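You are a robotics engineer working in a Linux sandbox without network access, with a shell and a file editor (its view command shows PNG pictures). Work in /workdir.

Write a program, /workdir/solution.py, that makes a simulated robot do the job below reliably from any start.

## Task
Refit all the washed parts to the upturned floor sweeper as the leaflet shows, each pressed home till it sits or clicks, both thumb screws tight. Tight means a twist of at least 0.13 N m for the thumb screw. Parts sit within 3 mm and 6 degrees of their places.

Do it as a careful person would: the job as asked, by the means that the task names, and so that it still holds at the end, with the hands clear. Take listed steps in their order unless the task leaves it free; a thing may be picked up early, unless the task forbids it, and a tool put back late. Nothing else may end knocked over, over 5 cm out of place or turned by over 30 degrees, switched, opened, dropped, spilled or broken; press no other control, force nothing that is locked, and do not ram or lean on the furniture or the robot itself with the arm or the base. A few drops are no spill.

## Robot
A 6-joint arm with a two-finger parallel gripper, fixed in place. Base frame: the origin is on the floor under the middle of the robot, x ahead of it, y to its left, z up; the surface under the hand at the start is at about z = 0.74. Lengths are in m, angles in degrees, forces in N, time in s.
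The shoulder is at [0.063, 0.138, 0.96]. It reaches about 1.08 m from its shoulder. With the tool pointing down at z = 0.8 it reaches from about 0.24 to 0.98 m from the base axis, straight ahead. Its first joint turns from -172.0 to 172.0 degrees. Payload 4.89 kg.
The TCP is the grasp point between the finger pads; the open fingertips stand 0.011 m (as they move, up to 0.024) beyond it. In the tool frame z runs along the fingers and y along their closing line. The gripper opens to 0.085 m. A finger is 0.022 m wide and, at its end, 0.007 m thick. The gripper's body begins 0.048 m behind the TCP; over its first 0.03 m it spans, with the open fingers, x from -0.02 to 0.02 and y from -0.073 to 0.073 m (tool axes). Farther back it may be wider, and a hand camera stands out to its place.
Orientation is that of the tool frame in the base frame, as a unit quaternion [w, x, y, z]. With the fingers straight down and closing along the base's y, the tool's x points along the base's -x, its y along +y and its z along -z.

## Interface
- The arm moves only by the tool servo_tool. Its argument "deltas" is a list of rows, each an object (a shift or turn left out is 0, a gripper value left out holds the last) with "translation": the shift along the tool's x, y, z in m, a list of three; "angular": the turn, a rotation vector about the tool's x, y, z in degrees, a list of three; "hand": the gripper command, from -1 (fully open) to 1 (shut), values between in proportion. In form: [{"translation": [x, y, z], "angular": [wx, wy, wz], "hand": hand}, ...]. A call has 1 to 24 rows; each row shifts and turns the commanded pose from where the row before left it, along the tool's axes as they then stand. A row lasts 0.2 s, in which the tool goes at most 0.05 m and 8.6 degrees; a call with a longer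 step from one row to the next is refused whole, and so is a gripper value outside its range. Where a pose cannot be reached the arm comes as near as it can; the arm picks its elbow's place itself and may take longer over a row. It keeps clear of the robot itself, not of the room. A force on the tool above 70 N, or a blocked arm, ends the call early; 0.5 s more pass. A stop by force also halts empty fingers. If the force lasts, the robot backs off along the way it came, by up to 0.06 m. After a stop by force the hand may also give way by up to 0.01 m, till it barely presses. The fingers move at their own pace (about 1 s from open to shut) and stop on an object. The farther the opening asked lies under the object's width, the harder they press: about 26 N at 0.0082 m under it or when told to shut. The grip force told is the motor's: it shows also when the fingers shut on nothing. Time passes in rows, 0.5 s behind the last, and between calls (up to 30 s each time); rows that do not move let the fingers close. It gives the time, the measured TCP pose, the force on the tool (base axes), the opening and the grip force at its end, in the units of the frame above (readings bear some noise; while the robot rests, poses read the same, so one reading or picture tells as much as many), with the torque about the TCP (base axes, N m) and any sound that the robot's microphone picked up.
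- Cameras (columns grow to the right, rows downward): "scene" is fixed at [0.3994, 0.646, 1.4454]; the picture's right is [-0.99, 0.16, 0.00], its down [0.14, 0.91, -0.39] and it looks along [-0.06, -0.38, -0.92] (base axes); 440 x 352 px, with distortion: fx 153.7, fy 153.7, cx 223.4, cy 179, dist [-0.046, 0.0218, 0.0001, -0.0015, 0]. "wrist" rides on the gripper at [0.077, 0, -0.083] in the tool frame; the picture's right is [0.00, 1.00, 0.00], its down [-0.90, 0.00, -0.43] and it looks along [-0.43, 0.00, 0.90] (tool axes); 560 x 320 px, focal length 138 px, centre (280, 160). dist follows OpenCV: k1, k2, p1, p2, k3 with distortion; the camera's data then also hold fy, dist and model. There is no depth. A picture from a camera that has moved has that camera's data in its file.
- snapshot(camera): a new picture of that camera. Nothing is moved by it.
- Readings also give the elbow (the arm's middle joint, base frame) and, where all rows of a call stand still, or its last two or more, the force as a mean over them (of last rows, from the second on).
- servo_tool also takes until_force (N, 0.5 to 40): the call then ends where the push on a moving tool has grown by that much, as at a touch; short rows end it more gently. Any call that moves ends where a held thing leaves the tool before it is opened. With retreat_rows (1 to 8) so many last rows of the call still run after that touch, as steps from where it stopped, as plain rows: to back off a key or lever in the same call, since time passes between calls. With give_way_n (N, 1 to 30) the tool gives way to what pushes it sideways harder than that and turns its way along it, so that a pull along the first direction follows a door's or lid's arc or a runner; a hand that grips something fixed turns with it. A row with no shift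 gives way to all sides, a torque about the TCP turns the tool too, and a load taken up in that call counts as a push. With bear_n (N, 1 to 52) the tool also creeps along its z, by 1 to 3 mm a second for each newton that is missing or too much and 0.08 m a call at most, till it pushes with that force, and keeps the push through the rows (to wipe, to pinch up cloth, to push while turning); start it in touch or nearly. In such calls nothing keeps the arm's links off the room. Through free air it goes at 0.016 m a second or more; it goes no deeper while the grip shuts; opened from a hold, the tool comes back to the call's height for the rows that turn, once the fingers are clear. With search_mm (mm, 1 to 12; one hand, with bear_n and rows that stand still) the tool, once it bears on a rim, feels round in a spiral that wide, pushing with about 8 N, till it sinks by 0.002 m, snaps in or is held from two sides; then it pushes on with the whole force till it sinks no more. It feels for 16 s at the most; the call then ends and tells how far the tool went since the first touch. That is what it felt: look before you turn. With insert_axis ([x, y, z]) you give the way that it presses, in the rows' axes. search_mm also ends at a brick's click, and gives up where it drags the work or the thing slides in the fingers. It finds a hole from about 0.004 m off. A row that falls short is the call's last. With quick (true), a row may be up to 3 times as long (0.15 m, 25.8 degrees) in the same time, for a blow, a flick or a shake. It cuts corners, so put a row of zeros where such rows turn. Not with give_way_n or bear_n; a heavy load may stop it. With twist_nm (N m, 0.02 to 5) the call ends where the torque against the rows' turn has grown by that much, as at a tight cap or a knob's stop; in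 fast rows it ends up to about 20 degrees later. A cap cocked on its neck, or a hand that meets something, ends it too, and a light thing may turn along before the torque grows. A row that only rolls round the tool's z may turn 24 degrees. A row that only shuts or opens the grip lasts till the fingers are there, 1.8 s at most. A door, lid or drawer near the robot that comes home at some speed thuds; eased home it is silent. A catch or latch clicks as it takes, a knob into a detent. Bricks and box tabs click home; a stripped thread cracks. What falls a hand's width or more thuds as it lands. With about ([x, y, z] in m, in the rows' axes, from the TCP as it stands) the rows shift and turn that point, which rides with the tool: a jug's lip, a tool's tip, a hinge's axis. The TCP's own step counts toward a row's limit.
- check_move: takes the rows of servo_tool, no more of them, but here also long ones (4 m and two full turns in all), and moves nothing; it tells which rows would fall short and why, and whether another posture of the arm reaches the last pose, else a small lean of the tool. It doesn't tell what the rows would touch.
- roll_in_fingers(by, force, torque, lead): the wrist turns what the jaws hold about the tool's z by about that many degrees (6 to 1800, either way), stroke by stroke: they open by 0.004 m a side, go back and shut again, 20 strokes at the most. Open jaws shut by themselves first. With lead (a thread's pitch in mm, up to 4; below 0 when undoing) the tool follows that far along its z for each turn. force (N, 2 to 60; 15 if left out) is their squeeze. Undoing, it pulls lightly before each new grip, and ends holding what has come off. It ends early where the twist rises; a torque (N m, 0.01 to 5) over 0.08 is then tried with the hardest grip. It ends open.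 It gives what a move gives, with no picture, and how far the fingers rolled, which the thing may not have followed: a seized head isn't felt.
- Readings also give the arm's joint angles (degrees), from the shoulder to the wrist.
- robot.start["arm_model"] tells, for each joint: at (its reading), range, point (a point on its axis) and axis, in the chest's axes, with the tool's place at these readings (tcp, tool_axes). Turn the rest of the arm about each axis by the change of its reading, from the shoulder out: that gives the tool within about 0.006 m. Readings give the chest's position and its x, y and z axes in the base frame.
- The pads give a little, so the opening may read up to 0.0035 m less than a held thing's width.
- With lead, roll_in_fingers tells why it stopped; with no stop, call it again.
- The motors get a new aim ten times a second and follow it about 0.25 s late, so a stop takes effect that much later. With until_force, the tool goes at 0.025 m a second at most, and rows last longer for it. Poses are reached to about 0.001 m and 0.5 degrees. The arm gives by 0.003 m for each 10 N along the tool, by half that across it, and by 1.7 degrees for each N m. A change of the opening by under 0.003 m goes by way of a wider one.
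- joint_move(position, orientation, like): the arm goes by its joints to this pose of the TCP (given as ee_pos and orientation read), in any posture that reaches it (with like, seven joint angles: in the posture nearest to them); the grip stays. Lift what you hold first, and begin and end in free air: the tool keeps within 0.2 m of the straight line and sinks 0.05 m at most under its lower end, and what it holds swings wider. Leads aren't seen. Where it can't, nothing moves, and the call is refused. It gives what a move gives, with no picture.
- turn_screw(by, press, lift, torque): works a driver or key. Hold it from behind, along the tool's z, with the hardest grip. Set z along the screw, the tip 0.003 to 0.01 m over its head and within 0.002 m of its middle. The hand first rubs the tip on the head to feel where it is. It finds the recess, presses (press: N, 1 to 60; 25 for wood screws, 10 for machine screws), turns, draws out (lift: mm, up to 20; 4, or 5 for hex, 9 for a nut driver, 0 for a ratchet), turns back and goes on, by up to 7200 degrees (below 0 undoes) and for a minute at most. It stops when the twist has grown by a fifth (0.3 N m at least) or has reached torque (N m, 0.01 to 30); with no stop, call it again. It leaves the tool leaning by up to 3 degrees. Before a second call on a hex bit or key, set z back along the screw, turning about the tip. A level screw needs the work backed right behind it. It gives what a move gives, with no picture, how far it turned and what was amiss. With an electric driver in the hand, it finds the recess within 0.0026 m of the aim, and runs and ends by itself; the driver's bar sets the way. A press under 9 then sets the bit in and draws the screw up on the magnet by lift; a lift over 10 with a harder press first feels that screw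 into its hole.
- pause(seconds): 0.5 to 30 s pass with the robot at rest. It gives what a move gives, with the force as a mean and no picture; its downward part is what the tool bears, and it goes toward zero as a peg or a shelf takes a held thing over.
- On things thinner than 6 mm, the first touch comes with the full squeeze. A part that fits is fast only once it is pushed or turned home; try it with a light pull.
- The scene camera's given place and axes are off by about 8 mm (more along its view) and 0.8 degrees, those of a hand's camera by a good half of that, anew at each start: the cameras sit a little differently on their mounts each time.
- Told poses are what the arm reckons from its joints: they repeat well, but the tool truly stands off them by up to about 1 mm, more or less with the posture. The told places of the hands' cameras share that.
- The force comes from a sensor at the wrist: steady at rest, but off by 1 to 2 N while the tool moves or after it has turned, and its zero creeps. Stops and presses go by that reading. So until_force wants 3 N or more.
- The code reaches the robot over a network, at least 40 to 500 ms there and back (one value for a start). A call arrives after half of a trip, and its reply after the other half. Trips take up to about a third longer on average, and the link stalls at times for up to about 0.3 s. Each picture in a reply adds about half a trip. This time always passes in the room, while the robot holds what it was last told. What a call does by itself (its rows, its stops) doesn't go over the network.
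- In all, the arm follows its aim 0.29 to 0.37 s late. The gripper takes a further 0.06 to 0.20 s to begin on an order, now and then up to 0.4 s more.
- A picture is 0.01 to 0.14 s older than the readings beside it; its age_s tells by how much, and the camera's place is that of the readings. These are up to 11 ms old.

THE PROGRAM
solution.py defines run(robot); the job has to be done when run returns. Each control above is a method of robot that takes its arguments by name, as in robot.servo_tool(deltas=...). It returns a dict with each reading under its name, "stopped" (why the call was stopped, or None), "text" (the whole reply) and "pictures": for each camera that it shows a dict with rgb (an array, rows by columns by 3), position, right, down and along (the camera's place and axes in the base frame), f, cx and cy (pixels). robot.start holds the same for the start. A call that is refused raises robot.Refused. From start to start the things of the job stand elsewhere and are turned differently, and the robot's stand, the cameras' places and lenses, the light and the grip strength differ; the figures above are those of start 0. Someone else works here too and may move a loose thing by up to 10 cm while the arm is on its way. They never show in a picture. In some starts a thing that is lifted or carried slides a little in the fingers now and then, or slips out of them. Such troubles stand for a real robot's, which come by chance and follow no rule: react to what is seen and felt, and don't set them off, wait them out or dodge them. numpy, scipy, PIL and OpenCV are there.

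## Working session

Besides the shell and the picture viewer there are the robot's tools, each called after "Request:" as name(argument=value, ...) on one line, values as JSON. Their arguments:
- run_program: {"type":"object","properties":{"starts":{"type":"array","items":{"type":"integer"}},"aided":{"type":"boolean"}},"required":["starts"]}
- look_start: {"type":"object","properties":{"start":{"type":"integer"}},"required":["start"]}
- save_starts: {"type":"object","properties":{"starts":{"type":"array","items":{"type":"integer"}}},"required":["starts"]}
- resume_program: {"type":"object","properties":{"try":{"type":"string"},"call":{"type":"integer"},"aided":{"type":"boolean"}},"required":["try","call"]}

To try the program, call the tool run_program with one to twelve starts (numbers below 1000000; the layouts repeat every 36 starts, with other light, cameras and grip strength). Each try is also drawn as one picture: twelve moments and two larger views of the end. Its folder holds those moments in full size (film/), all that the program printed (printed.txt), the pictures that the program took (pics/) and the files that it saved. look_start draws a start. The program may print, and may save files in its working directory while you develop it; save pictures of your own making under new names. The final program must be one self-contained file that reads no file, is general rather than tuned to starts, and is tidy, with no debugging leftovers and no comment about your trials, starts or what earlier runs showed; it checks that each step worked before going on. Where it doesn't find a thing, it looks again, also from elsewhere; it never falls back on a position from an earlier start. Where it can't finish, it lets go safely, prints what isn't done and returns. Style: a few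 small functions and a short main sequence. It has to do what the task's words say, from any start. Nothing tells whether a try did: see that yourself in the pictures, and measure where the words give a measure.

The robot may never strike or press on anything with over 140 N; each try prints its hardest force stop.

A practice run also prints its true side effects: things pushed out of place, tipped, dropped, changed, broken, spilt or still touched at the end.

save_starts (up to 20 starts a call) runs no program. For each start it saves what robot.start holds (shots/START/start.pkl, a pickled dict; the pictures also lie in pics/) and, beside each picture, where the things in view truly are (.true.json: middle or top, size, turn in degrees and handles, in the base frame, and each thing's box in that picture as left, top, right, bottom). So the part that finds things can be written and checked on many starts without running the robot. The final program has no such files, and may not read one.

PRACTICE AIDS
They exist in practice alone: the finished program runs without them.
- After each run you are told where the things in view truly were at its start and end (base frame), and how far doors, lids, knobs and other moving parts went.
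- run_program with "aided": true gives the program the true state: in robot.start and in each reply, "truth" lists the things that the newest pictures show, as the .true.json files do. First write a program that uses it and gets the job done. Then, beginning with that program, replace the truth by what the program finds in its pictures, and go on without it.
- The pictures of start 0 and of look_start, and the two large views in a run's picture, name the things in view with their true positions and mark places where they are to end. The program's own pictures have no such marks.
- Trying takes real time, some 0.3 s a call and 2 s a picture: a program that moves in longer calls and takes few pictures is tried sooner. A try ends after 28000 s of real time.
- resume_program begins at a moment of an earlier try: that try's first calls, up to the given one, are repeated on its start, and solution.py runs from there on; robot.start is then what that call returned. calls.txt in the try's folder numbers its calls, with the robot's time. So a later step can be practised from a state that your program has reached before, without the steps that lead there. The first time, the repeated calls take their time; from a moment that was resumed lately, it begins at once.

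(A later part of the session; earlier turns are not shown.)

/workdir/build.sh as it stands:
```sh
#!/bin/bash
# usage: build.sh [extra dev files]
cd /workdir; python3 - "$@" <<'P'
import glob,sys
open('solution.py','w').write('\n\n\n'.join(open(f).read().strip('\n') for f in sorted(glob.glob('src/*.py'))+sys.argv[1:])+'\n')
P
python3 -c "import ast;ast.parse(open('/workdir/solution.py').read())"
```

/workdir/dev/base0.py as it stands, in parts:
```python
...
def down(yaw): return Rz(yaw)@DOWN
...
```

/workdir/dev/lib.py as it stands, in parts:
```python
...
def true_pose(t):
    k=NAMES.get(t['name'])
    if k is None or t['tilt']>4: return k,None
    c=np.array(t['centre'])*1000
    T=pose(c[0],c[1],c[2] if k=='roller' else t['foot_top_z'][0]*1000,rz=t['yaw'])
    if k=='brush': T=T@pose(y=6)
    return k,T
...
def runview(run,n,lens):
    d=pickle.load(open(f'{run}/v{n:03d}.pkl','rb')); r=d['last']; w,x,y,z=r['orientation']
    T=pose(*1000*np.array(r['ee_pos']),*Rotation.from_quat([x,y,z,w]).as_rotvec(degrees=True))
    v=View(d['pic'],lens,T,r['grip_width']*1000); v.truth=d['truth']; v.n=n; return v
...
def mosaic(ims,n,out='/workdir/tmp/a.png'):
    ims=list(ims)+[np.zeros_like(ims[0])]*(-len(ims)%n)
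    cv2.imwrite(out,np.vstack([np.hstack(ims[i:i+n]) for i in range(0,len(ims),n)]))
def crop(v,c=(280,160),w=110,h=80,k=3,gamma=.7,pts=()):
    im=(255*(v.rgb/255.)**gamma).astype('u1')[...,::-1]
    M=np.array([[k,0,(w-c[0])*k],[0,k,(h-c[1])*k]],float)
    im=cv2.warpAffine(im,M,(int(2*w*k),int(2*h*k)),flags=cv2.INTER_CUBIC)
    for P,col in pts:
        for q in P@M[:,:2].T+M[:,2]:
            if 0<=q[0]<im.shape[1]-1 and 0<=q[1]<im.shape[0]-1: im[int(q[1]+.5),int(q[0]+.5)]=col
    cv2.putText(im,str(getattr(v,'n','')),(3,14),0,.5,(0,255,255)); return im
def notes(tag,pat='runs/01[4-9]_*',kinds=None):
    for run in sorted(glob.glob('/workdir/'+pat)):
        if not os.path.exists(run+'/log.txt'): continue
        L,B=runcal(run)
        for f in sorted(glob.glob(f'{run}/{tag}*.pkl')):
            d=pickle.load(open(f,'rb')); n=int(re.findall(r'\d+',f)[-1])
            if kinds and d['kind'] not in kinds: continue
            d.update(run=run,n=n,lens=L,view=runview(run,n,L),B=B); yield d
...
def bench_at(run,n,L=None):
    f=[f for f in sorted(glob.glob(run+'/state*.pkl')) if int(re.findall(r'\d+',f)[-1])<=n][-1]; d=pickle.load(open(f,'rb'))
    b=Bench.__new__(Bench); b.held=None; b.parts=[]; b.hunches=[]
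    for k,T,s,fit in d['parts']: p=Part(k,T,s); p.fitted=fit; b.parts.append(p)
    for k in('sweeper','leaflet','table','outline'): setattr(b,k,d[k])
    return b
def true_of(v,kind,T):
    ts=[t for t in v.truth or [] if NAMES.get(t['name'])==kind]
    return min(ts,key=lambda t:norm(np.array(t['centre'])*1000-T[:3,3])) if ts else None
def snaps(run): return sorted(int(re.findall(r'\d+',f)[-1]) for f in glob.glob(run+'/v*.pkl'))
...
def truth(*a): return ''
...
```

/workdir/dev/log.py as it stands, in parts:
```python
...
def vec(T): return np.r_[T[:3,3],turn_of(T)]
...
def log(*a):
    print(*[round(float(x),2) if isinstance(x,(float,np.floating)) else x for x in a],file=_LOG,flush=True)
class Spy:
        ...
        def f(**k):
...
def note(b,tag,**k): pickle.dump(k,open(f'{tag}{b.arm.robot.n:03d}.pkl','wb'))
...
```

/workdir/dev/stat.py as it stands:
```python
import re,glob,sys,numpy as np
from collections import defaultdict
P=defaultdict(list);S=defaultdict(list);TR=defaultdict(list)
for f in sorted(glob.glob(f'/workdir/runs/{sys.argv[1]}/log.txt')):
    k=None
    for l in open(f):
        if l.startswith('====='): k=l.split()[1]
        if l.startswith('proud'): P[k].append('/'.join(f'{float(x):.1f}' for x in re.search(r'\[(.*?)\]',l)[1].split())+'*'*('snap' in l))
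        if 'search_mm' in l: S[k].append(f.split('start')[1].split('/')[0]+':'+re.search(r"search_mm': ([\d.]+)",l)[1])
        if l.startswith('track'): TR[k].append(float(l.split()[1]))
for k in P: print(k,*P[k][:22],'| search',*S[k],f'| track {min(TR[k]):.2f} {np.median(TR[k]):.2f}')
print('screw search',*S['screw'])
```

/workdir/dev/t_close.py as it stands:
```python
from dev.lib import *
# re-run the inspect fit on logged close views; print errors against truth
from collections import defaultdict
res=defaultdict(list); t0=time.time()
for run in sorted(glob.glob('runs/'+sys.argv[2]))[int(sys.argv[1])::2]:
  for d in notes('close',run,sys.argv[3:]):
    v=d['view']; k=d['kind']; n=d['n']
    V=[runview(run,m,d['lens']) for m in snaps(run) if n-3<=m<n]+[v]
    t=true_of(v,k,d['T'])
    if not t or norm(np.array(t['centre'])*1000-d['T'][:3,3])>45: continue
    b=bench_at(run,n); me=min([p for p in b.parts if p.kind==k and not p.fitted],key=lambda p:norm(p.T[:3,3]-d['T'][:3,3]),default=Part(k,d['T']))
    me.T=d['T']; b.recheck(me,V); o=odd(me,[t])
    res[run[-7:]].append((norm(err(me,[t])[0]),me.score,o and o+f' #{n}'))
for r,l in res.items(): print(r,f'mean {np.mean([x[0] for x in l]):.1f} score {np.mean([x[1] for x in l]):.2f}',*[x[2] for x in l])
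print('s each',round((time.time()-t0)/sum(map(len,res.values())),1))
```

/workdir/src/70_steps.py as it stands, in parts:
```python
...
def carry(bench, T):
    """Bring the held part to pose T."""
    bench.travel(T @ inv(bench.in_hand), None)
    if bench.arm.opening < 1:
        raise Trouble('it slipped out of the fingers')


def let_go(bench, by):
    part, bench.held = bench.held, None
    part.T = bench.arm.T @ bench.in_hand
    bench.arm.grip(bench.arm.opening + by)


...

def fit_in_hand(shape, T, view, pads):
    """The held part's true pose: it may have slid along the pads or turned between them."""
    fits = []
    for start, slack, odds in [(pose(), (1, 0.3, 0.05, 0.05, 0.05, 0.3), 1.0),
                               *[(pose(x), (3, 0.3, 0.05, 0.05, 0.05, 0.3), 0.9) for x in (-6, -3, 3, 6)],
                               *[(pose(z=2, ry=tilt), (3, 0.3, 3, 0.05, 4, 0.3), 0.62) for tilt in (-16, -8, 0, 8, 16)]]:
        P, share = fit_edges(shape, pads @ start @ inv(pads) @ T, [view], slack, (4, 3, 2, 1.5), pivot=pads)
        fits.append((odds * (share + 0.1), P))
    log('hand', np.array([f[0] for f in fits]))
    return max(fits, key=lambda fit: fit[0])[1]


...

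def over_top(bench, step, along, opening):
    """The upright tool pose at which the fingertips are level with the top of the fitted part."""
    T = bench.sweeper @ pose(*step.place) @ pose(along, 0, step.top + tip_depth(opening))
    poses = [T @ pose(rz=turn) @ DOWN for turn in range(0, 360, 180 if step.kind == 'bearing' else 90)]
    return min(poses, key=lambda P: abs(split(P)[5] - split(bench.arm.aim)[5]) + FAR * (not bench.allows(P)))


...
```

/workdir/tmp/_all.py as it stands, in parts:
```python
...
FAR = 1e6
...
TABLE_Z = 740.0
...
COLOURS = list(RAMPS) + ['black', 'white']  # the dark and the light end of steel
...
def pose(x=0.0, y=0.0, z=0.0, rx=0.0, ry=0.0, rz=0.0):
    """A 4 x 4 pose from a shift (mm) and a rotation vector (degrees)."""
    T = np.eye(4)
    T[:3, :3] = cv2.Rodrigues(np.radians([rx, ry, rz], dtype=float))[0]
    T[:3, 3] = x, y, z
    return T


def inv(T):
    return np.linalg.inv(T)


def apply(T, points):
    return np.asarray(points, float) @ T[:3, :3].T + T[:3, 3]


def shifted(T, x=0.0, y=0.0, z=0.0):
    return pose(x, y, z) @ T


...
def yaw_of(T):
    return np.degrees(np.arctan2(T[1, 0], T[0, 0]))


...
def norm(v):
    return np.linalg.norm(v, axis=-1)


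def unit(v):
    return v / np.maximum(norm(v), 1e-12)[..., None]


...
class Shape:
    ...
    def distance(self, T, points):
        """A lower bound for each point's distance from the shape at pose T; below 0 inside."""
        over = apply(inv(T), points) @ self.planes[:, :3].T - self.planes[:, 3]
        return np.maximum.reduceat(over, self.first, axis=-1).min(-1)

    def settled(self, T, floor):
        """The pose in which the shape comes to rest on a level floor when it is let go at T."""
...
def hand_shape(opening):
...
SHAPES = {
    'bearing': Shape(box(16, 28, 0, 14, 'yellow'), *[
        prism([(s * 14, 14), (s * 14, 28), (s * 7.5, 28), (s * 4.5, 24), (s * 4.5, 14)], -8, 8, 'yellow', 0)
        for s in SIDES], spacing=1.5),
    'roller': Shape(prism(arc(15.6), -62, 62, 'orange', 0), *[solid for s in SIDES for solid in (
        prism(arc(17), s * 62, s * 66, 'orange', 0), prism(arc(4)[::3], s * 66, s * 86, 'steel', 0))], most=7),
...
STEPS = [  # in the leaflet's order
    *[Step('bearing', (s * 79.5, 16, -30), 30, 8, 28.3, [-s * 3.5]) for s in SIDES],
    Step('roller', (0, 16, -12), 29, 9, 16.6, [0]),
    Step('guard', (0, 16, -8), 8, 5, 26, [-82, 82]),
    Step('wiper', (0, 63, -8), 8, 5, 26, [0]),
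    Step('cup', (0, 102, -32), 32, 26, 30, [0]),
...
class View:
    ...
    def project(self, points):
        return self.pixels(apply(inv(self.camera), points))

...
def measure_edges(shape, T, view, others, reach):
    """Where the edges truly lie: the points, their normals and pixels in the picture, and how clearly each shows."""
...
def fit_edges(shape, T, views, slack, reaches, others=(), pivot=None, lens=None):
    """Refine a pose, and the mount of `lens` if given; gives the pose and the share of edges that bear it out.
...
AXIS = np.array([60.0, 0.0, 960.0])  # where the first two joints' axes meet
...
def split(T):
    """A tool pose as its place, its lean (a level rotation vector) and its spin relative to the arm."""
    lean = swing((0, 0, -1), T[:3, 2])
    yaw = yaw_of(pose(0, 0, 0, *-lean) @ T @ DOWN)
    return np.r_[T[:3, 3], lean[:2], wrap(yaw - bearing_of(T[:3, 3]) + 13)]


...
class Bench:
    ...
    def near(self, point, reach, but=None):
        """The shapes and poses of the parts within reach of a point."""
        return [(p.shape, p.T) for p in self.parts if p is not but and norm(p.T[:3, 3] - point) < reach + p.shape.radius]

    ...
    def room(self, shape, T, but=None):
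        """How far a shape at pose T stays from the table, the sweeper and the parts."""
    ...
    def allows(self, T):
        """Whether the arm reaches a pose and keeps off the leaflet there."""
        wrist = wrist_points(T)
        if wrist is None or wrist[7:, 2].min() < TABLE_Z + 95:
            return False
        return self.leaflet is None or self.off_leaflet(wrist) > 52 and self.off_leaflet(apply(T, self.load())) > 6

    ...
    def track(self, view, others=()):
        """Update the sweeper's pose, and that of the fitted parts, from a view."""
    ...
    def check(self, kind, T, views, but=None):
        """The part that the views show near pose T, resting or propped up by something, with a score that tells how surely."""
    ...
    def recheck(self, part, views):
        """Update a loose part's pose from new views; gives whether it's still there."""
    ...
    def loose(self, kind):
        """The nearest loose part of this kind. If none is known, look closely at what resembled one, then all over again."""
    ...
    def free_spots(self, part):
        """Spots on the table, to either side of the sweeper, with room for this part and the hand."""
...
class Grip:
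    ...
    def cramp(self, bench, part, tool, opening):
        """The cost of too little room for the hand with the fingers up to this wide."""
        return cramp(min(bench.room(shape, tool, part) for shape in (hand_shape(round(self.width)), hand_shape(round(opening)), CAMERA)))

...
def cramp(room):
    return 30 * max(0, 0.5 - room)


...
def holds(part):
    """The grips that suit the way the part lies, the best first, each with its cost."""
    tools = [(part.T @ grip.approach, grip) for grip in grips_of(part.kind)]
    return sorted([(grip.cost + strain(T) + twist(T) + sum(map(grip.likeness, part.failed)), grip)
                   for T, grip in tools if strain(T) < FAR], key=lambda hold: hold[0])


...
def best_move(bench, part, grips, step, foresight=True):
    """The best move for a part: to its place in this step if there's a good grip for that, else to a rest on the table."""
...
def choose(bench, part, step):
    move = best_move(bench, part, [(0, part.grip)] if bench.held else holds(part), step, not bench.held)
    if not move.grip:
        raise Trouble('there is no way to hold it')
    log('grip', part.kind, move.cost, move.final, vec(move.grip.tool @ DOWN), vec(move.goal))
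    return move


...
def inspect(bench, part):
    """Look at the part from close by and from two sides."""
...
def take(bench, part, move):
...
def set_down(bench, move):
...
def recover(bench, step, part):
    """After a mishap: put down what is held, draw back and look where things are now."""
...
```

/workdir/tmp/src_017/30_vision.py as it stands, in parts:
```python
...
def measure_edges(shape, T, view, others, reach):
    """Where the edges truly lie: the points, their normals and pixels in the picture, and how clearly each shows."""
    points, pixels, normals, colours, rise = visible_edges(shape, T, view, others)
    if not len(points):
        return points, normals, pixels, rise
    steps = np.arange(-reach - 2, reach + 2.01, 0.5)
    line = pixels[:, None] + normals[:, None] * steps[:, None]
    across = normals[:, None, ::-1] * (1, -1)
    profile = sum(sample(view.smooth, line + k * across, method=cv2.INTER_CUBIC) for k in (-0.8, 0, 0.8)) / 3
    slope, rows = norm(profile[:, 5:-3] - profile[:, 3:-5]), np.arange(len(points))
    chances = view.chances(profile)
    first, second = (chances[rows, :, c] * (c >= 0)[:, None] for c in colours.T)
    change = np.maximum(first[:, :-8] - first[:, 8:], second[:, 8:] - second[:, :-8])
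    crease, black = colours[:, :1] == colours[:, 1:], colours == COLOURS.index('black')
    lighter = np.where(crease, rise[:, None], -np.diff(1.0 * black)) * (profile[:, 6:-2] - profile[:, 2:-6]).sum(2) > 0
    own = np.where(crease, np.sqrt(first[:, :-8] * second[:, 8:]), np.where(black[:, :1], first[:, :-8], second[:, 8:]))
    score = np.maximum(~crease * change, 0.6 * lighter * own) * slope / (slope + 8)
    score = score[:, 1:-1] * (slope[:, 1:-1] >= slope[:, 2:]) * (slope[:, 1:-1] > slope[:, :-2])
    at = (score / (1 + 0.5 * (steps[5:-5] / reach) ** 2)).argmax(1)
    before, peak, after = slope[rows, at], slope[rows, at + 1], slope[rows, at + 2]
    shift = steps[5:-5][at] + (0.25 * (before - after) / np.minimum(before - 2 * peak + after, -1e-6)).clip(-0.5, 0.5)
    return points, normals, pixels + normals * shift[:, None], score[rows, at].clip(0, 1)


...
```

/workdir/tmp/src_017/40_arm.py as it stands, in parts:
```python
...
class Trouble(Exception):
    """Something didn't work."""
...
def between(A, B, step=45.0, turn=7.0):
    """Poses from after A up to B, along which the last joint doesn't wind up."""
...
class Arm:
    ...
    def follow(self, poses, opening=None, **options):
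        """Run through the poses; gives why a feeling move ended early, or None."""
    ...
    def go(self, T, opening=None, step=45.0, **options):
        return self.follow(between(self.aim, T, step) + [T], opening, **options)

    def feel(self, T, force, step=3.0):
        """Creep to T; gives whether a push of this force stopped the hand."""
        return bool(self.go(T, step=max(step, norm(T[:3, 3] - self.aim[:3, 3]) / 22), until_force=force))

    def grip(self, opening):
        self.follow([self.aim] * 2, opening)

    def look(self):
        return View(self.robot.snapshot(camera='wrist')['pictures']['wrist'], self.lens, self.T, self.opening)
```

```bash
cd /workdir && python3 dev/stat.py '017_*' | cut -c1-250; for r in runs/01[567]_*; do awk -v r=${r:5} '/^=====/{k=$2} /^end/{e=$0} /search_mm/{s=$0; getline n; print r,k,e,"=>",n,s}' $r/log.txt; done | sed -E "s/#[0-9]+ servo 2 \{'bear_n': ([0-9]+), 'search_mm': ([0-9.]+)[^}]*\} p \[[^]]*\]/b\1 s\2/; s/ +/ /g; s/the tool went since the first touch/went/; s/ w [0-9.]+ g [0-9.]+//" | cut -c1-330 | head -40
```

```text
bearing -0.3 -0.1 -0.4 1.6 -0.3 -0.1 -0.2 -0.2 -0.3 -0.2 -0.1 -0.3 -0.3 -0.1 -0.3 -0.4 | search 19:2.5 7:2.5 | track 0.70 0.89
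roller -0.2 -0.2 -0.1 0.0 0.1 -0.2 0.0 -0.1 | search | track 0.69 0.95
guard 0.1/0.0* -0.2/-0.2* -0.0/0.2* 0.1/0.1* -0.1/-0.1* 0.2/0.2* 0.1/0.0* 0.1/0.0* | search | track 0.79 0.91
wiper 0.1* -0.1* -0.3* -0.1* -0.1* 0.0* 0.0* | search | track 0.58 0.75
cup -0.1* -0.1* -0.0* 0.0* -0.1* 0.1* 0.1* | search | track 0.48 0.69
battery -0.2 -0.4 -0.3 0.0 0.1 -0.2 0.1 | search | track 0.50 0.65
filter -0.1 -0.2 -0.2 -0.1 -0.1 0.0 0.0 -0.1 -0.2 -0.0 0.0 0.0 0.1 0.1 | search 1:2.5 19:2.5 24:2.5 28:2.5 | track 0.47 0.55
lid -0.1* -0.3* -0.2* -0.1* 1.0* -0.2* -0.3* | search 24:2.5 5:2.5 | track 0.46 0.58
cover 0.4 -0.3 -0.1 0.1 -0.0 -0.2 -0.1 | search 5:2.5 | track 0.41 0.61
screw 0.2 0.2 -0.1 -0.3 -0.0 0.2 0.2 -13.7 -14.5 0.2 0.3 0.1 0.1 0.0 0.2 0.2 | search 1:2.5 1:2.5 19:2.5 23:2.5 24:2.5 24:2.5 28:2.5 28:2.5 5:2.5 5:2.5 5:4 7:2.5 | track 0.41 0.50
caster -0.3* -0.7* -0.0* -0.3* -0.0* -0.3* -0.1* | search | track 0.72 0.79
wheel 0.2* -0.1* -0.1* 0.1* 0.1* 0.1* 0.2* 0.0* 0.2* 0.2* 0.1* 0.1* 0.0* 0.1* | search 19:2.5 23:2.5 24:2.5 5:2.5 | track 0.42 0.48
brush -0.1* -0.0* -0.3* -0.4* -0.2* -0.1* -0.1* 0.0* -0.0* -0.1* -0.3* -0.0* -0.2* -0.2* | search 1:2.5 19:2.5 24:2.5 24:2.5 28:2.5 5:2.5 5:2.5 7:2.5 | track 0.43 0.46
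screw search 1:2.5 1:2.5 19:2.5 23:2.5 24:2.5 24:2.5 28:2.5 28:2.5 5:2.5 5:2.5 5:4 7:2.5
015_start1 bearing end 1.5 off [ 0.4 -0.88 12.29 0.02 -0.36 0.14] => off [-0.48 -0.19 0.21 0.25 -0.02 0.03] b9 s2.5 F [-0.6 -0.3 0.9] STOP2: it sank and bears again, or is held from two sides {'went': [0.0001, -0.0011, -0.0119]}
015_start11 screw end 4.0 off [-0.37 0.14 5.91 0.33 0.22 0.13] => off [-5.81 -0.26 1.64 0.31 0.58 -0.95] b9 s2.5 F [-3.8 -5.4 7.8] {'went': [-0.0033, 0.0043, -0.0041]}
015_start11 brush end 1.5 off [-0.03 0.27 7.5 -0.12 0.13 0.17] => off [ 0.84 -1.19 -2.44 0.08 0.01 -0.61] b9 s2.5 F [1.3 0.8 0.4] STOP2: it sank and bears again, or is held from two sides {'went': [-0.0015, 0.0014, -0.0098], 'heard': 'snap'}
015_start12 bearing end 1.5 off [-0.18 0.04 10.8 0.11 0.04 -0.08] => off [-0.53 -0.04 0.1 0.11 0.04 -0.08] b9 s2.5 F [-0.2 0.2 1.4] STOP2: it sank and bears again, or is held from two sides {'went': [-0.0004, 0.0, -0.0107]}
015_start12 brush end 1.5 off [-0.14 -0.46 9.87 -0.15 0.02 0.08] => off [ 0.61 1.41 -0.3 0.81 -0.09 -0.49] b9 s2.5 F [0.5 0.5 2. ] STOP2: it sank and bears again, or is held from two sides {'went': [-0.0004, -0.0013, -0.0095], 'heard': 'snap'}
015_start16 cover end 1.5 off [ 0.27 -0.28 10.36 -0.24 0.08 0.05] => off [ 2.23 -0.79 -1.84 0.01 0.31 0.54] b9 s2.5 F [-2.9 0.4 10.2] {'went': [0.0008, 0.002, -0.0016]}
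015_start16 screw end 1.5 off [ 0.16 -0.77 11.17 -0.09 0.32 -0.06] => off [-2.56 -1.74 9.87 -0.29 -0.22 1.16] b9 s2.5 F [ 2. -1.1 7.1] {'went': [-0.0023, -0.0023, -0.001]}
015_start16 screw end 1.5 off [-0.48 0.08 9.56 0.15 -0.08 -0.31] => off [ 1.08 3.52 1.17 0.23 0.43 -0.31] b9 s4 F [-0.1 -0.1 0.6] STOP2: it sank and bears again, or is held from two sides {'went': [-0.0005, 0.0037, -0.0083]}
015_start16 screw end 1.5 off [ 0.01 0.29 6.95 0.21 -0.13 0.28] => off [-0.13 -4.62 1.56 0.68 -0.24 -0.46] b9 s2.5 F [ 3.5 -7.7 8. ] {'went': [-0.0013, 0.005, -0.0052]}
015_start16 caster end 1.5 off [-0.11 -0.86 11.86 0. 0.12 0.13] => off [-4.24 0.69 0.06 0.23 0.12 -0.9 ] b9 s2.5 F [1. 0.1 0.1] STOP2: it sank and bears again, or is held from two sides {'went': [0.0013, 0.0042, -0.0118], 'heard': 'snap'}
015_start18 battery end 2.0 off [ 0.46 -1.38 23.48 -0.58 -0.37 0.19] => off [ 0.61 -2.88 2.29 -0.03 -0.51 1.53] b9 s2.5 F [5.5 5.9 4.9] {'went': [0.0015, -0.0009, 0.0003]}
015_start18 screw end 4.0 off [ 1.2 -0.23 9.01 0.59 -0.53 -0.1 ] => off [-2.04 -0.04 0.5 1.4 -0.44 0.14] b9 s2.5 F [0.3 0.2 1. ] STOP2: it sank and bears again, or is held from two sides {'went': [-0.0019, -0.0021, -0.0085]}
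015_start3 lid end 1.5 off [ 1.1 0.33 3.13 -0.04 -0.51 -0.29] => off [-2.57 -0.85 0.81 -0.06 1.09 0.8 ] b9 s2.5 F [ 2.4 -7.4 7.9] {'went': [-0.0029, 0.0011, -0.0022]}
015_start3 screw end 1.5 off [-0.21 -0.15 7.85 -0. -0. 0.05] => off [ 4.48 -2.79 3.26 -0.66 0.39 -0.57] b9 s2.5 F [7.1 3.2 7.9] {'went': [-0.0031, -0.0045, -0.0043]}
015_start3 wheel end 16.5 off [-0.15 -1.42 25.66 -0.25 -0.01 0.04] => off [-0.9 1.99 8.06 -0.25 -0.01 0.44] b9 s2.5 F [6.8 2.6 6.3] {'went': [-0.0016, -0.0031, 0.0]}
015_start3 brush end 1.5 off [-0.18 0.5 8.68 -0.09 0.02 0.09] => off [-1.06 -2.09 -1.09 1.06 -0.21 -0.24] b9 s2.5 F [ 0.4 -0.2 -0.1] STOP2: it sank and bears again, or is held from two sides {'went': [-0.0028, -0.0016, -0.0099], 'heard': 'snap'}
015_start5 battery end 2.5 off [-0.17 0.32 25.71 -0.11 0.04 -0.09] => off [-0.05 -1.78 2.22 -1.75 -0.02 0.68] b9 s2.5 F [ 0.1 -0.3 0.9] STOP2: it sank and bears again, or is held from two sides {'went': [0.0006, 0.0005, -0.0231]}
015_start5 filter end 1.5 off [-0.79 -0.2 38.78 0.08 0.21 -0.19] => off [ 0.25 -1.57 37.6 -0.11 0.04 -0.34] b9 s2.5 F [0.3 2.3 8.3] {'went': [0.0001, 0.0016, -0.0011]}
015_start5 filter end 1.5 off [ 0.03 -0.3 34.9 -0.07 0.15 -0.18] => off [ 2.54 0.72 32.9 -0.37 0.02 -0.18] b9 s4 F [ 0. -0.3 0.7] STOP2: it sank and bears again, or is held from two sides {'went': [-0.0023, 0.0006, -0.0019]}
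015_start5 filter end 1.5 off [-0.78 -1.22 33.61 -0.07 0.15 -0.27] => off [-2.01 0.21 32.12 -0.41 -0.08 -0.67] b9 s6 F [0.4 0. 0.8] STOP2: it sank and bears again, or is held from two sides {'went': [0.0, -0.0021, -0.0015]}
015_start5 filter end 1.5 off [ 0.88 0.45 45.25 0.54 -0.22 -0.3 ] => off [ 0.67 1.99 30.86 1.2 -0.12 -0.4 ] b9 s2.5 F [-0.2 -1.1 0.5] STOP2: it sank and bears again, or is held from two sides {'went': [0.0011, 0.0006, -0.0037]}
015_start5 filter end 1.5 off [ 0.48 -0.23 32.95 -0.33 -0.23 0.07] => off [ 1.44 3.33 29.25 0.37 -0.02 -1.06] b9 s4 F [ 0. -0.4 0.7] STOP2: it sank and bears again, or is held from two sides {'went': [0.0027, 0.0014, -0.0037]}
015_start8 bearing end 1.5 off [ 0.08 0.37 10.7 0.01 0. 0.05] => off [ 1.07 -1.49 0.57 -0.08 -0.4 -0.77] b9 s2.5 F [ 1.2 -4.5 7.8] {'went': [-0.0006, -0.0017, 0.0]}
017_start1 filter end 1.5 off [-0.08 -0.76 39.05 0.09 -0.04 0.15] => off [ 0.16 -0.2 0.65 -0.16 -0.06 0.3 ] b9 s2.5 F [-0.2 -0.6 0.4] STOP2: it sank and bears again, or is held from two sides {'went': [-0.0004, -0.0002, -0.0381]}
017_start1 screw end 1.5 off [-0.61 0.32 7.47 0.19 0.27 -0.17] => off [ 1.92 -2.14 5.47 0.48 0.08 -0.43] b9 s2.5 F [-4.3 3.9 8.1] {'went': [0.0035, 0.0008, -0.0001]}
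017_start1 screw end 1.5 off [-0.36 -0. 12.15 0.26 0.06 -0.03] => off [-4.39 -0.27 4.6 -0.76 0.54 -0.39] b9 s2.5 F [-5.2 1.8 6.1] {'went': [-0.0033, 0.0014, -0.0043]}
017_start1 brush end 1.5 off [ 0.14 0.02 9.76 0.06 -0.1 -0.24] => off [-0.83 1.68 -0.79 -0.34 -1.27 0.53] b9 s2.5 F [-0.4 -0.6 1.4] STOP2: it sank and bears again, or is held from two sides {'went': [-0.0024, -0.0013, -0.0102], 'heard': 'snap'}
017_start19 bearing end 1.5 off [-0.33 -0.14 10.21 0.16 0.2 0.2 ] => off [ 2.65 -0.11 -0.62 0.23 -0.27 -1.14] b9 s2.5 F [-6.5 -3.3 8.3] {'went': [-0.0017, 0.0019, -0.0001]}
017_start19 filter end 1.5 off [-0.06 -0.29 37.42 -0.26 -0.02 -0.23] => off [-0.08 -0.34 -0.68 0.01 0.36 -0.34] b9 s2.5 F [ 0. -0.4 0.6] STOP2: it sank and bears again, or is held from two sides {'went': [0.0001, 0.0003, -0.0376]}
017_start19 screw end 1.5 off [-0.06 0.22 8.71 0.01 -0. 0.11] => off [-4.51 -3.09 3.03 -0.66 -0.06 0.53] b9 s2.5 F [-6.6 -1.8 6.2] {'went': [-0.0053, -0.0001, -0.0056]}
017_start19 wheel end 18.5 off [ 0.29 -0.83 25.71 -0.01 -0. -0.26] => off [ 1.45 0.63 8.51 -0.35 -0.24 1.7 ] b9 s2.5 F [-0.2 -1. -0.1] STOP2: it sank and bears again, or is held from two sides {'went': [-0.0017, -0.0005, 0.0001]}
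017_start19 brush end 1.5 off [-0.18 -0.14 9.07 0.12 -0.09 -0.01] => off [ 1.55 -1.99 -0.89 -0.02 0.12 -0.01] b9 s2.5 F [-0.1 -0.4 1. ] STOP2: it sank and bears again, or is held from two sides {'went': [-0.0019, 0.0013, -0.01], 'heard': 'snap'}
017_start23 screw end 1.5 off [ 0.23 0.07 9.08 0.09 0.08 -0.16] => off [-5.03 -1.61 4.29 -0.38 -0.28 -0.16] b9 s2.5 F [ 7.7 -5.1 8.4] {'went': [-0.005, 0.003, -0.0044]}
017_start23 wheel end 17.0 off [-0.09 -0.56 25.89 -0.12 0.06 0.04] => off [ 5.12 4.6 8.47 0.92 -0.14 -0.72] b9 s2.5 F [-4.5 -6.3 9.4] {'went': [-0.0069, 0.0006, -0.0023]}
017_start24 filter end 1.5 off [ 0.37 -0.13 39.03 -0.05 -0.1 0. ] => off [ 0.06 0.94 0.73 -0.05 -0.1 0.11] b9 s2.5 F [-0.4 -0.4 0.9] STOP2: it sank and bears again, or is held from two sides {'went': [-0.0006, -0.001, -0.0381]}
017_start24 lid end 1.5 off [ 0.23 -0.25 3.23 0.11 -0.42 -0.01] => off [-3.77 -4.5 1.01 0.13 1.07 0.19] b9 s2.5 F [-0.6 -7.1 8.4] {'went': [-0.0052, -0.001, -0.0024]}
017_start24 screw end 1.5 off [-0.81 0.39 13.42 -0.01 0.16 0.22] => off [-2.78 0.89 5.34 0.3 0.5 -0.25] b9 s2.5 F [-0.3 -0.6 1. ] STOP2: it sank and bears again, or is held from two sides {'went': [-0.0009, -0.0015, -0.0082]}
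017_start24 screw end 6.0 off [-0.32 0.24 9.3 0.43 -0.02 -0.03] => off [ 0.89 1.92 5.39 -1.07 -0.24 -0.23] b9 s2.5 F [0.2 8. 8.5] {'went': [-0.0028, -0.0003, -0.004]}
017_start24 wheel end 17.0 off [ 0.43 0.32 26.82 -0.32 0.14 -0.07] => off [-0.09 1. 8.44 0.1 -0.04 0.44] b9 s2.5 F [ 0. -0.4 0.3] STOP2: it sank and bears again, or is held from two sides {'went': [0.0001, -0.0006, -0.0184]}
017_start24 brush end 1.5 off [-0.06 -0.23 10.57 0.04 -0.11 -0.08] => off [ 2.01 -2.24 0.52 1.33 -0.06 0.23] b9 s2.5 F [0.3 0. 0.1] STOP2: it sank and bears again, or is held from two sides {'went': [-0.0003, -0.0034, -0.0101], 'heard': 'snap'}
```

```bash
cd /workdir && python3 - <<'E'
from dev.sub import *
between('70_steps.py',"def fit_in_hand","def over_top",'''def fit_in_hand(shape, T, view):
    """The held part's true pose: it may sit to one side on the pads, or have slid down."""
    pivot, fits = pose(*T[:3, 3], rz=yaw_of(view.tool)), []
    for x, z, slack, odds in [(0, 0, (1.5, 0.3, 0.05), 1.0), *[(x, 0, (2, 0.3, 0.05), 0.9) for x in (-6, -3, 3, 6)],
                              *[(0, z, (0.7, 0.3, 2), 0.8) for z in (-3, -6)]]:
        start = pivot @ pose(x, 0, z) @ inv(pivot) @ T
        P, share = fit_edges(shape, start, [view], (*slack, 0.05, 0.05, 0.3), (4, 3, 2, 1.5), pivot=pivot)
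        fits.append((odds * (share + 0.1), P))
    log('hand', np.array([f[0] for f in fits]))
    return max(fits, key=lambda fit: fit[0])[1]


def aim(bench, step, move):
    """Hold the part over its place and look; gives the tool's pose with the part seated, and how far the part seems to have sagged."""
    arm, shape = bench.arm, bench.held.shape
    for _ in range(3):
        goal = bench.sweeper @ move.goal
        carry(bench, shifted(goal, z=step.entry + 15))
        view = arm.look()
        note(bench, 'aim', kind=step.kind, T=arm.T @ bench.in_hand, pads=arm.T @ move.grip.pads, sweeper=bench.sweeper)  # log
        T = fit_in_hand(shape, arm.T @ bench.in_hand, view)
        log('slid', vec(inv(arm.T @ bench.in_hand) @ T), truth(bench, step.kind, T))
        bench.track(view, [(shape, T)])
        if norm((bench.sweeper @ move.goal - goal)[:3, 3]) < 8:
            break
    sag = (arm.T @ bench.in_hand - T)[2, 3]
    return shifted(bench.sweeper @ move.goal @ inv(T) @ arm.T, z=-sag), max(sag, 0)


def lower(arm, T):
    """Feel down to T, going on from wherever the sides of a pocket push the hand."""
    for force in (5, 8, 8):
        before = arm.T[2, 3]
        if not arm.feel(T, force, 2) or not T[2, 3] + 1 < arm.T[2, 3] < before - 0.5:
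            return
        T = shifted(T, *(arm.T - T)[:2, 3])


def insert(bench, step, move):
    """Lower the held part into its place, feeling round where it meets a rim, and let go of it there."""
    arm, part = bench.arm, bench.held
    arm.heard = ''
    for search in (2.5, 4, 6):
        tool, sag = aim(bench, step, move)
        heights = np.arange(1.5, step.inside - 1, 0.5)
        end = next((h for h in heights if not move.grip.cramp(bench, part, shifted(tool, z=h), move.grip.width + 6)), heights[-1])
        arm.go(shifted(tool, z=step.entry + 4 + sag))
        lower(arm, shifted(tool, z=end))
        log('end', end, 'off', vec(inv(tool) @ arm.T))
        on_rim = arm.T[2, 3] > tool[2, 3] + step.inside and 'snap' not in arm.heard
        if on_rim:
            arm.follow([arm.aim] * 2, bear_n=9, search_mm=search, insert_axis=(-arm.T[2, :3]).tolist())
            log('off', vec(inv(tool) @ arm.T))
        if arm.T[2, 3] < tool[2, 3] + step.inside + sag or 'snap' in arm.heard:
            let_go(bench, 4)
            arm.go(shifted(arm.aim, z=45))
            if on_rim:
                bench.track(arm.look(), [(part.shape, part.T)])
            part.T = bench.sweeper @ move.goal
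            return
        arm.go(shifted(arm.aim, z=15))
    raise Trouble('it would not go in')


''')
sub('40_arm.py',"""        return bool(self.go(T, step=max(step, norm(T[:3, 3] - self.aim[:3, 3]) / 22), until_force=force))
""","""        way = (T - self.aim)[:3, 3]
        stopped = self.go(T, step=max(step, norm(way) / 22), until_force=force)
        if stopped:
            self.aim = shifted(T, *unit(way) * (unit(way) @ (self.T - T)[:3, 3]))
        return bool(stopped)
""")
E
cat > dev/t_x.py <<'E'
from dev.lib import *
ims=[]
for d in notes('close','runs/017_start[25]*',['filter']):
    run=d['run']; n=d['n']; k='filter'; S=SHAPES[k]
    V=[runview(run,m,d['lens']) for m in snaps(run) if n-3<=m<=n]; t=true_of(V[-1],k,d['T'])
    b=bench_at(run,n); me=min([p for p in b.parts if p.kind==k and not p.fitted],key=lambda p:norm(p.T[:3,3]-d['T'][:3,3])); me.T=d['T']; b.recheck(me,V)
    p=b.check(k,true_pose(t)[1],V,me)
    print(run[-7:],n,round(me.score,2),err(me,[t])[:2],'from truth',round(p.score,2),err(p,[t])[:2])
    if run[-1] in '45':
      for v in V:
        T=true_pose(t)[1]; p,nn,q,c=measure_edges(S,T,v,(),4); px=v.project(apply(T,p)); cen=px.mean(0)
        im=crop(v,cen,33,33,6,.8); M=lambda P:((P-cen+33)*6).round().astype(int)
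        for a,bb,kk in zip(M(px),M(q),c): cv2.line(im,tuple(a),tuple(bb),(0,155,0) if kk>.15 else (255,100,0)); cv2.circle(im,tuple(a),1,(0,0,255),-1)
        ims.append(im)
mosaic(ims,4)
E
./py dev/t_x.py
```

```text
start23 183 1.03 (array([ 1.87,  0.44, -0.5 ]), np.float64(0.494356132904187)) from truth 1.03 (array([ 1.87,  0.44, -0.5 ]), np.float64(0.4945519002779406))
start23 201 0.85 (array([ 0.29, -0.04, -0.5 ]), np.float64(0.2387888062706338)) from truth 0.85 (array([ 0.29, -0.04, -0.5 ]), np.float64(0.22859728457903827))
start24 187 0.68 (array([-1.47, -0.39, -0.5 ]), np.float64(-0.510000175200517)) from truth 0.68 (array([-1.49, -0.4 , -0.5 ]), np.float64(-0.3777344899411901))
start24 206 0.59 (array([ 2.26, -3.34, -0.5 ]), np.float64(3.0917203319613265)) from truth 0.59 (array([ 2.31, -3.32, -0.5 ]), np.float64(2.511080127385796))
start28 189 0.72 (array([ 0.02, -0.27, -0.5 ]), np.float64(-0.508017107479219)) from truth 0.71 (array([ 0.38,  0.28, -0.5 ]), np.float64(-0.20273353691747786))
start28 209 0.78 (array([-0.11,  1.16, -0.5 ]), np.float64(3.6288378404413777)) from truth 0.8 (array([ 0.16,  1.02, -0.5 ]), np.float64(1.8603250454245739))
_start5 174 0.56 (array([-2.66, -1.49, -0.5 ]), np.float64(-6.0977471778052745)) from truth 0.56 (array([ 2.6,  1.5, -0.5]), np.float64(-6.132706503105254))
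_start5 192 0.52 (array([ 0.69,  0.16, -0.5 ]), np.float64(1.2035517356719083)) from truth 0.55 (array([-0.68, -0.17, -0.5 ]), np.float64(1.0501673259387871))
```

View /workdir/tmp/a.png

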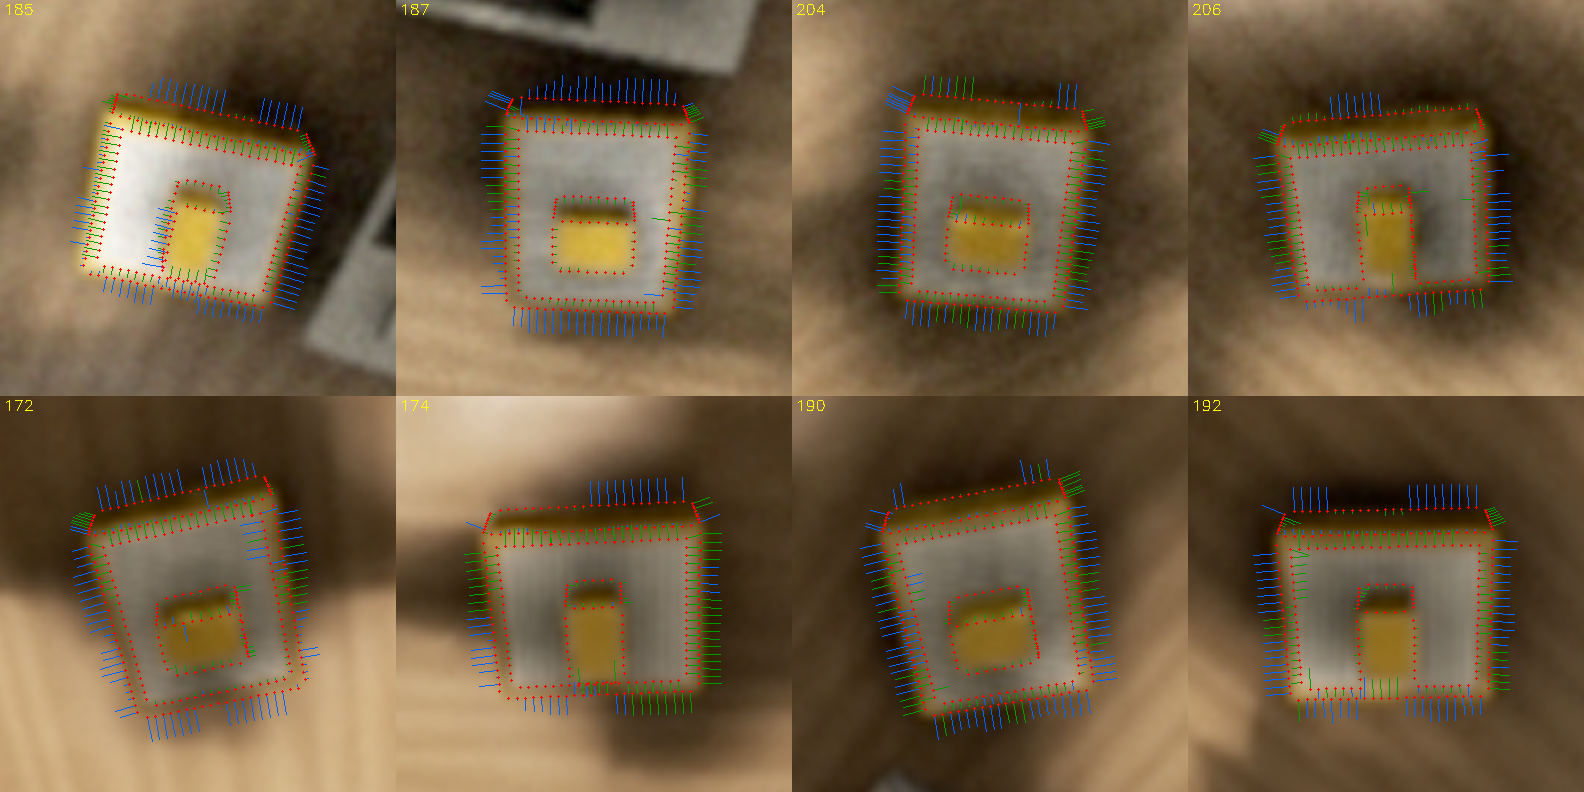

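```bash
cd /workdir && ./two dev/t_close.py '017_*' | cut -c1-400; python3 - <<'E'
from dev.sub import *
sub('30_vision.py',"""    slope, rows = norm(profile[:, 5:-3] - profile[:, 3:-5]), np.arange(len(points))
""","""    by_hue = np.isin(colours, [COLOURS.index('white'), COLOURS.index('yellow')]).all(1) & (colours[:, 0] != colours[:, 1])
    signal = profile - by_hue[:, None, None] * profile[..., :1]
    slope, rows = norm(signal[:, 5:-3] - signal[:, 3:-5]), np.arange(len(points))
""")
E
./py dev/t_x.py; ./two dev/t_close.py '017_*' filter | cut -c1-400
```

```text
_start1 mean 1.0 score 1.21 | filter 0.58 [ 0 -1 0] y0 t0 #187 
start23 mean 0.9 score 1.29 | brush 0.85 [3 0 0] y0 t0 #397 
start28 mean 0.9 score 1.17 
_start7 mean 1.9 score 1.29 | roller 1.11 [1 3 0] y0 t0 #80 | brush 1.15 [3 0 0] y0 t0 #366 
s each 0.5
start19 mean 1.0 score 1.13 | filter 0.43 [2 0 0] y1 t0 #204 
start24 mean 2.2 score 1.08 | roller 1.00 [ 1 -3 0] y2 t0 #92 | filter 0.59 [ 2 -3 0] y3 t0 #206 | screw 1.06 [-1 4 14] y0 t-99 #329 | brush 0.77 [3 0 0] y0 t0 #459
_start5 mean 1.1 score 1.00 | wiper 0.77 [0 0 0] y0 t0 #117 | filter 0.56 [-3 -1 0] y-6 t0 #174 | filter 0.52 [1 0 0] y1 t0 #192 
_start8 mean 0.5 score 1.38 
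s each 0.5
start23 183 1.06 (array([ 1.32,  0.58, -0.5 ]), np.float64(0.44528925035868383)) from truth 1.06 (array([ 1.32,  0.58, -0.5 ]), np.float64(0.44460607837770283))
start23 201 0.9 (array([-0.08, -0.03, -0.5 ]), np.float64(-0.011310233651300905)) from truth 0.9 (array([-0.08, -0.03, -0.5 ]), np.float64(-0.0046875616781107965))
start24 187 0.87 (array([-0.28,  0.18, -0.5 ]), np.float64(-0.2575297630155262)) from truth 0.87 (array([-0.24,  0.19, -0.5 ]), np.float64(-0.3214841502222896))
start24 206 0.75 (array([ 0.23, -0.97, -0.5 ]), np.float64(0.6575444218389492)) from truth 0.75 (array([ 0.23, -0.96, -0.5 ]), np.float64(0.6423928409631543))
start28 189 0.87 (array([ 0.31, -0.11, -0.5 ]), np.float64(-0.0675096978642955)) from truth 0.87 (array([-0.32,  0.11, -0.5 ]), np.float64(-0.028111421809768444))
start28 209 0.96 (array([ 0.1 ,  0.83, -0.5 ]), np.float64(0.07229776996020121)) from truth 0.97 (array([ 0.09,  0.84, -0.5 ]), np.float64(0.0139394947493372))
_start5 174 0.77 (array([-0.51, -0.02, -0.5 ]), np.float64(0.4202885133527161)) from truth 0.78 (array([ 0.5 ,  0.01, -0.5 ]), np.float64(0.4289374507474406))
_start5 192 0.76 (array([ 0.31, -0.14, -0.5 ]), np.float64(0.9367653186640723)) from truth 0.78 (array([-0.31,  0.14, -0.5 ]), np.float64(0.9476187422932583))
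_start1 mean 1.6 score 0.92 
start23 mean 1.0 score 0.98 
start28 mean 0.8 score 0.92 
_start7 mean 1.9 score 1.01 
s each 0.8
start19 mean 1.1 score 0.78 
start24 mean 0.9 score 0.81 
_start5 mean 0.7 score 0.77 
s each 0.7
```

```bash
cd /workdir && cat > dev/upset.py <<'E'
def upset(bench,step,A):
    global rests,onward_cost
    part=bench.loose(step.kind); inspect(bench,part); keep_=rests,onward_cost
    A=shifted(A,*-apply(A,part.shape.middle)[:2],-apply(A,part.shape.corners)[:,2].min())
    if abs(A[2,1])>.6 and step.kind in('wiper','cup'):
        move=choose(bench,part,step); take(bench,part,move); s=max(bench.free_spots(part),key=lambda s:min(sh.distance(T,s) for sh,T in bench.near(AXIS,FAR,part)))
        G=[pose(*s[:2],TABLE_Z+(8 if step.kind=='wiper' else 14),rz=y)@A for y in range(0,360,30)]
        G=max(G,key=lambda g:bench.room(hand_shape(70),g@inv(bench.in_hand),part)-99*(not bench.allows(g@inv(bench.in_hand)))-abs(split(g@inv(bench.in_hand))[5])/50)
        carry(bench,G); let_go(bench,30); bench.arm.go(shifted(bench.arm.aim@pose(z=-30),z=5)); bench.arm.go(shifted(bench.arm.aim,z=60)); part.T=part.shape.settled(part.T,TABLE_Z)
    else:
        rests=lambda b,p:[(cramp(b.room(p.shape,shifted(g,z=8),p)-7)+cramp(b.room(p.shape,shifted(g@pose(ry=68),z=40),p)-7),g) for s in b.free_spots(p) for y in range(0,360,45) for g in [pose(*s[:2],TABLE_Z,rz=y)@A]]
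        bench.on_sweeper=lambda p:True
        move=best_move(bench,part,holds(part),step,False); del bench.on_sweeper; rests,onward_cost=keep_
        log('upset',step.kind,move.cost)
        if move.cost>260: return
        take(bench,part,move); set_down(bench,move)
    bench.search(part.centre)
UP={'guard':pose(ry=108),'wiper':pose(rx=45),'cup':pose(rx=56),'filter':pose(ry=112),'lid':pose(ry=108),'cover':pose(ry=108),'brush':pose(ry=112)@pose(rz=-30),'caster':pose(rx=100),'wheel':pose(ry=90)}
STEPS[:]=[s for s in STEPS if s.kind in UP and s.place[0]>=0]
_refit=refit
def refit(bench,step):
    try: upset(bench,step,UP[step.kind])
    except Trouble as t:
        log('UPSET FAILED',t)
        if bench.held: recover(bench,step,bench.held)
    try: _refit(bench,step)
    except Trouble as t: print('FAILED',t)
E
bash build.sh dev/log.py dev/upset.py
```

```text
(no output)
```

Request:
run_program(starts=[6,10], aided=true)

```text
start 6: the program ran to its end; ended at 2340 s after 794 calls; force stops 0; side effects: sweeper bearing on the floor; sweeper screw on the floor; sweeper guard on the floor; picture: runs/018_start6/film.png
truly, at the start (base frame, m): floor sweeper body middle [0.507, 0.428, 0.776], turned -46.0 degrees; roller bearing middle [0.229, 0.744, 0.754], turned 73.0 degrees; brush roller middle [0.235, 0.56, 0.762], turned -45.0 degrees; battery pack middle [0.427, 0.673, 0.758], turned 117.0 degrees; battery cover middle [0.329, 0.642, 0.747], turned -43.0 degrees; pleated filter middle [0.754, 0.238, 0.757], turned -145.0 degrees; pleated filter middle [0.2, 0.817, 0.757], turned -83.0 degrees; wheel unit middle [0.917, 0.246, 0.769], turned 171.0 degrees; corner brush middle [0.338, 0.838, 0.751], turned 3.0 degrees; wheel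 unit middle [0.718, 0.34, 0.769], turned 137.0 degrees; corner brush middle [0.807, 0.31, 0.751], turned -149.0 degrees; roller guard middle [0.61, 0.135, 0.753], turned -40.0 degrees; wiper strip middle [0.66, 0.24, 0.753], turned -60.0 degrees; front caster middle [0.363, 0.718, 0.761], turned -147.0 degrees; dust cup middle [0.856, 0.159, 0.762], turned 158.0 degrees; dust cup lid middle [0.772, 0.022, 0.746], turned -19.0 degrees
truly, at the end (base frame, m): floor sweeper body middle [0.508, 0.429, 0.776], turned -46.0 degrees; brush roller middle [0.235, 0.56, 0.762], turned -45.0 degrees; battery pack middle [0.427, 0.671, 0.758], turned 119.0 degrees; battery cover middle [0.244, 0.808, 0.747], turned -91.0 degrees; pleated filter middle [0.755, 0.247, 0.757], turned -146.0 degrees; pleated filter middle [0.601, 0.48, 0.792], turned 134.0 degrees; wheel unit middle [0.917, 0.246, 0.769], turned 171.0 degrees; corner brush middle [0.338, 0.838, 0.751], turned 3.0 degrees; wheel unit middle [0.601, 0.354, 0.804], turned 134.0 degrees; corner brush middle [0.484, 0.29, 0.813], turned -43.0 degrees; wiper strip middle [0.553, 0.472, 0.807], turned -47.0 degrees; front caster middle [0.42, 0.346, 0.811], turned 134.0 degrees; dust cup middle [0.582, 0.499, 0.792], turned 133.0 degrees; dust cup lid middle [0.231, 0.761, 0.76], turned -65.0 degrees; leaflet middle [0.749, 0.611, 0.873], turned -41.0 degrees; roller holder middle [0.222, 0.547, 0.753], turned -45.0 degrees
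guard: it is no longer where it was
guard: stopped in row 2: the held thing left the tool; the commanded pose is now the measured one
guard: there is no way to hold it
guard: there is no way to hold it
guard: there is no way to hold it
guard: there is no way to hold it
guard: there is no way to hold it
guard: there is no way to hold it
guard: there is no way to hold it
guard: there is no way to hold it
FAILED the guard could not be fitted
wiper: something is in the way of the fingers
wiper: something is in the way of the fingers
wiper: something is in the way of the fingers
cup: stopped in row 20: the held thing left the tool; the commanded pose is now the measured one
cup: stopped in row 4: the held thing left the tool; the commanded pose is now the measured one
lid: something is in the way of the fingers
lid: something is in the way of the fingers
lid: something is in the way of the fingers
lid: something is in the way of the fingers
lid: something is in the way of the fingers
lid: something is in the way of the fingers
lid: something is in the way of the fingers
lid: something is in the way of the fingers
lid: something is in the way of the fingers
lid: something is in the way of the fingers
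FAILED the lid could not be fitted
cover: it is no longer where it was
FAILED no cover is to be seen
All parts are fitted and both screws are tight.

start 10: the program ran to its end; ended at 258 s after 110 calls; force stops 0; side effects: none; picture: runs/018_start10/film.png
truly, at the start (base frame, m): floor sweeper body middle [0.551, 0.395, 0.776], turned -46.0 degrees; roller bearing middle [0.254, 0.734, 0.754], turned -178.0 degrees; roller bearing middle [0.415, 0.736, 0.754], turned -69.0 degrees; brush roller middle [0.305, 0.56, 0.762], turned -45.0 degrees; battery pack middle [0.494, 0.804, 0.758], turned -165.0 degrees; battery cover middle [0.47, 0.597, 0.747], turned -133.0 degrees; pleated filter middle [0.801, 0.171, 0.757], turned 31.0 degrees; pleated filter middle [0.298, 0.678, 0.757], turned -23.0 degrees; wheel unit middle [0.908, 0.349, 0.769], turned 45.0 degrees; corner brush middle [0.342, 0.778, 0.751], turned -164.0 degrees; thumb screw middle [0.444, 0.674, 0.756], turned 66.0 degrees; wheel unit middle [0.815, 0.377, 0.769], turned -60.0 degrees; corner brush middle [1.022, 0.321, 0.751], turned 65.0 degrees; thumb screw middle [0.313, 0.417, 0.756], turned 118.0 degrees; roller guard middle [0.689, 0.13, 0.753], turned -45.0 degrees; wiper strip middle [0.863, 0.056, 0.753], turned 121.0 degrees
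truly, at the end (base frame, m): floor sweeper body middle [0.551, 0.395, 0.776], turned -46.0 degrees; roller bearing middle [0.254, 0.734, 0.754], turned -178.0 degrees; roller bearing middle [0.415, 0.736, 0.754], turned -69.0 degrees; brush roller middle [0.305, 0.559, 0.762], turned -45.0 degrees; battery pack middle [0.494, 0.804, 0.758], turned -165.0 degrees; battery cover middle [0.47, 0.597, 0.747], turned -133.0 degrees; pleated filter middle [0.801, 0.171, 0.757], turned 31.0 degrees; pleated filter middle [0.299, 0.678, 0.757], turned -21.0 degrees; corner brush middle [0.342, 0.778, 0.751], turned -164.0 degrees; thumb screw middle [0.444, 0.674, 0.756], turned 66.0 degrees; wheel unit middle [0.815, 0.377, 0.769], turned -60.0 degrees; thumb screw middle [0.313, 0.417, 0.756], turned 118.0 degrees; roller guard middle [0.563, 0.406, 0.807], turned -46.0 degrees; wiper strip middle [0.822, 0.031, 0.745], turned 122.0 degrees; front caster middle [0.384, 0.599, 0.761], turned 39.0 degrees; dust cup middle [0.755, 0.277, 0.762], turned -27.0 degrees
guard: stopped in row 11: the held thing left the tool; the commanded pose is now the measured one
Stopped: stopped in row 2: the held thing left the tool; the commanded pose is now the measured one. Not fitted: wiper, cup, filter, lid, cover, caster, wheel, brush
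```

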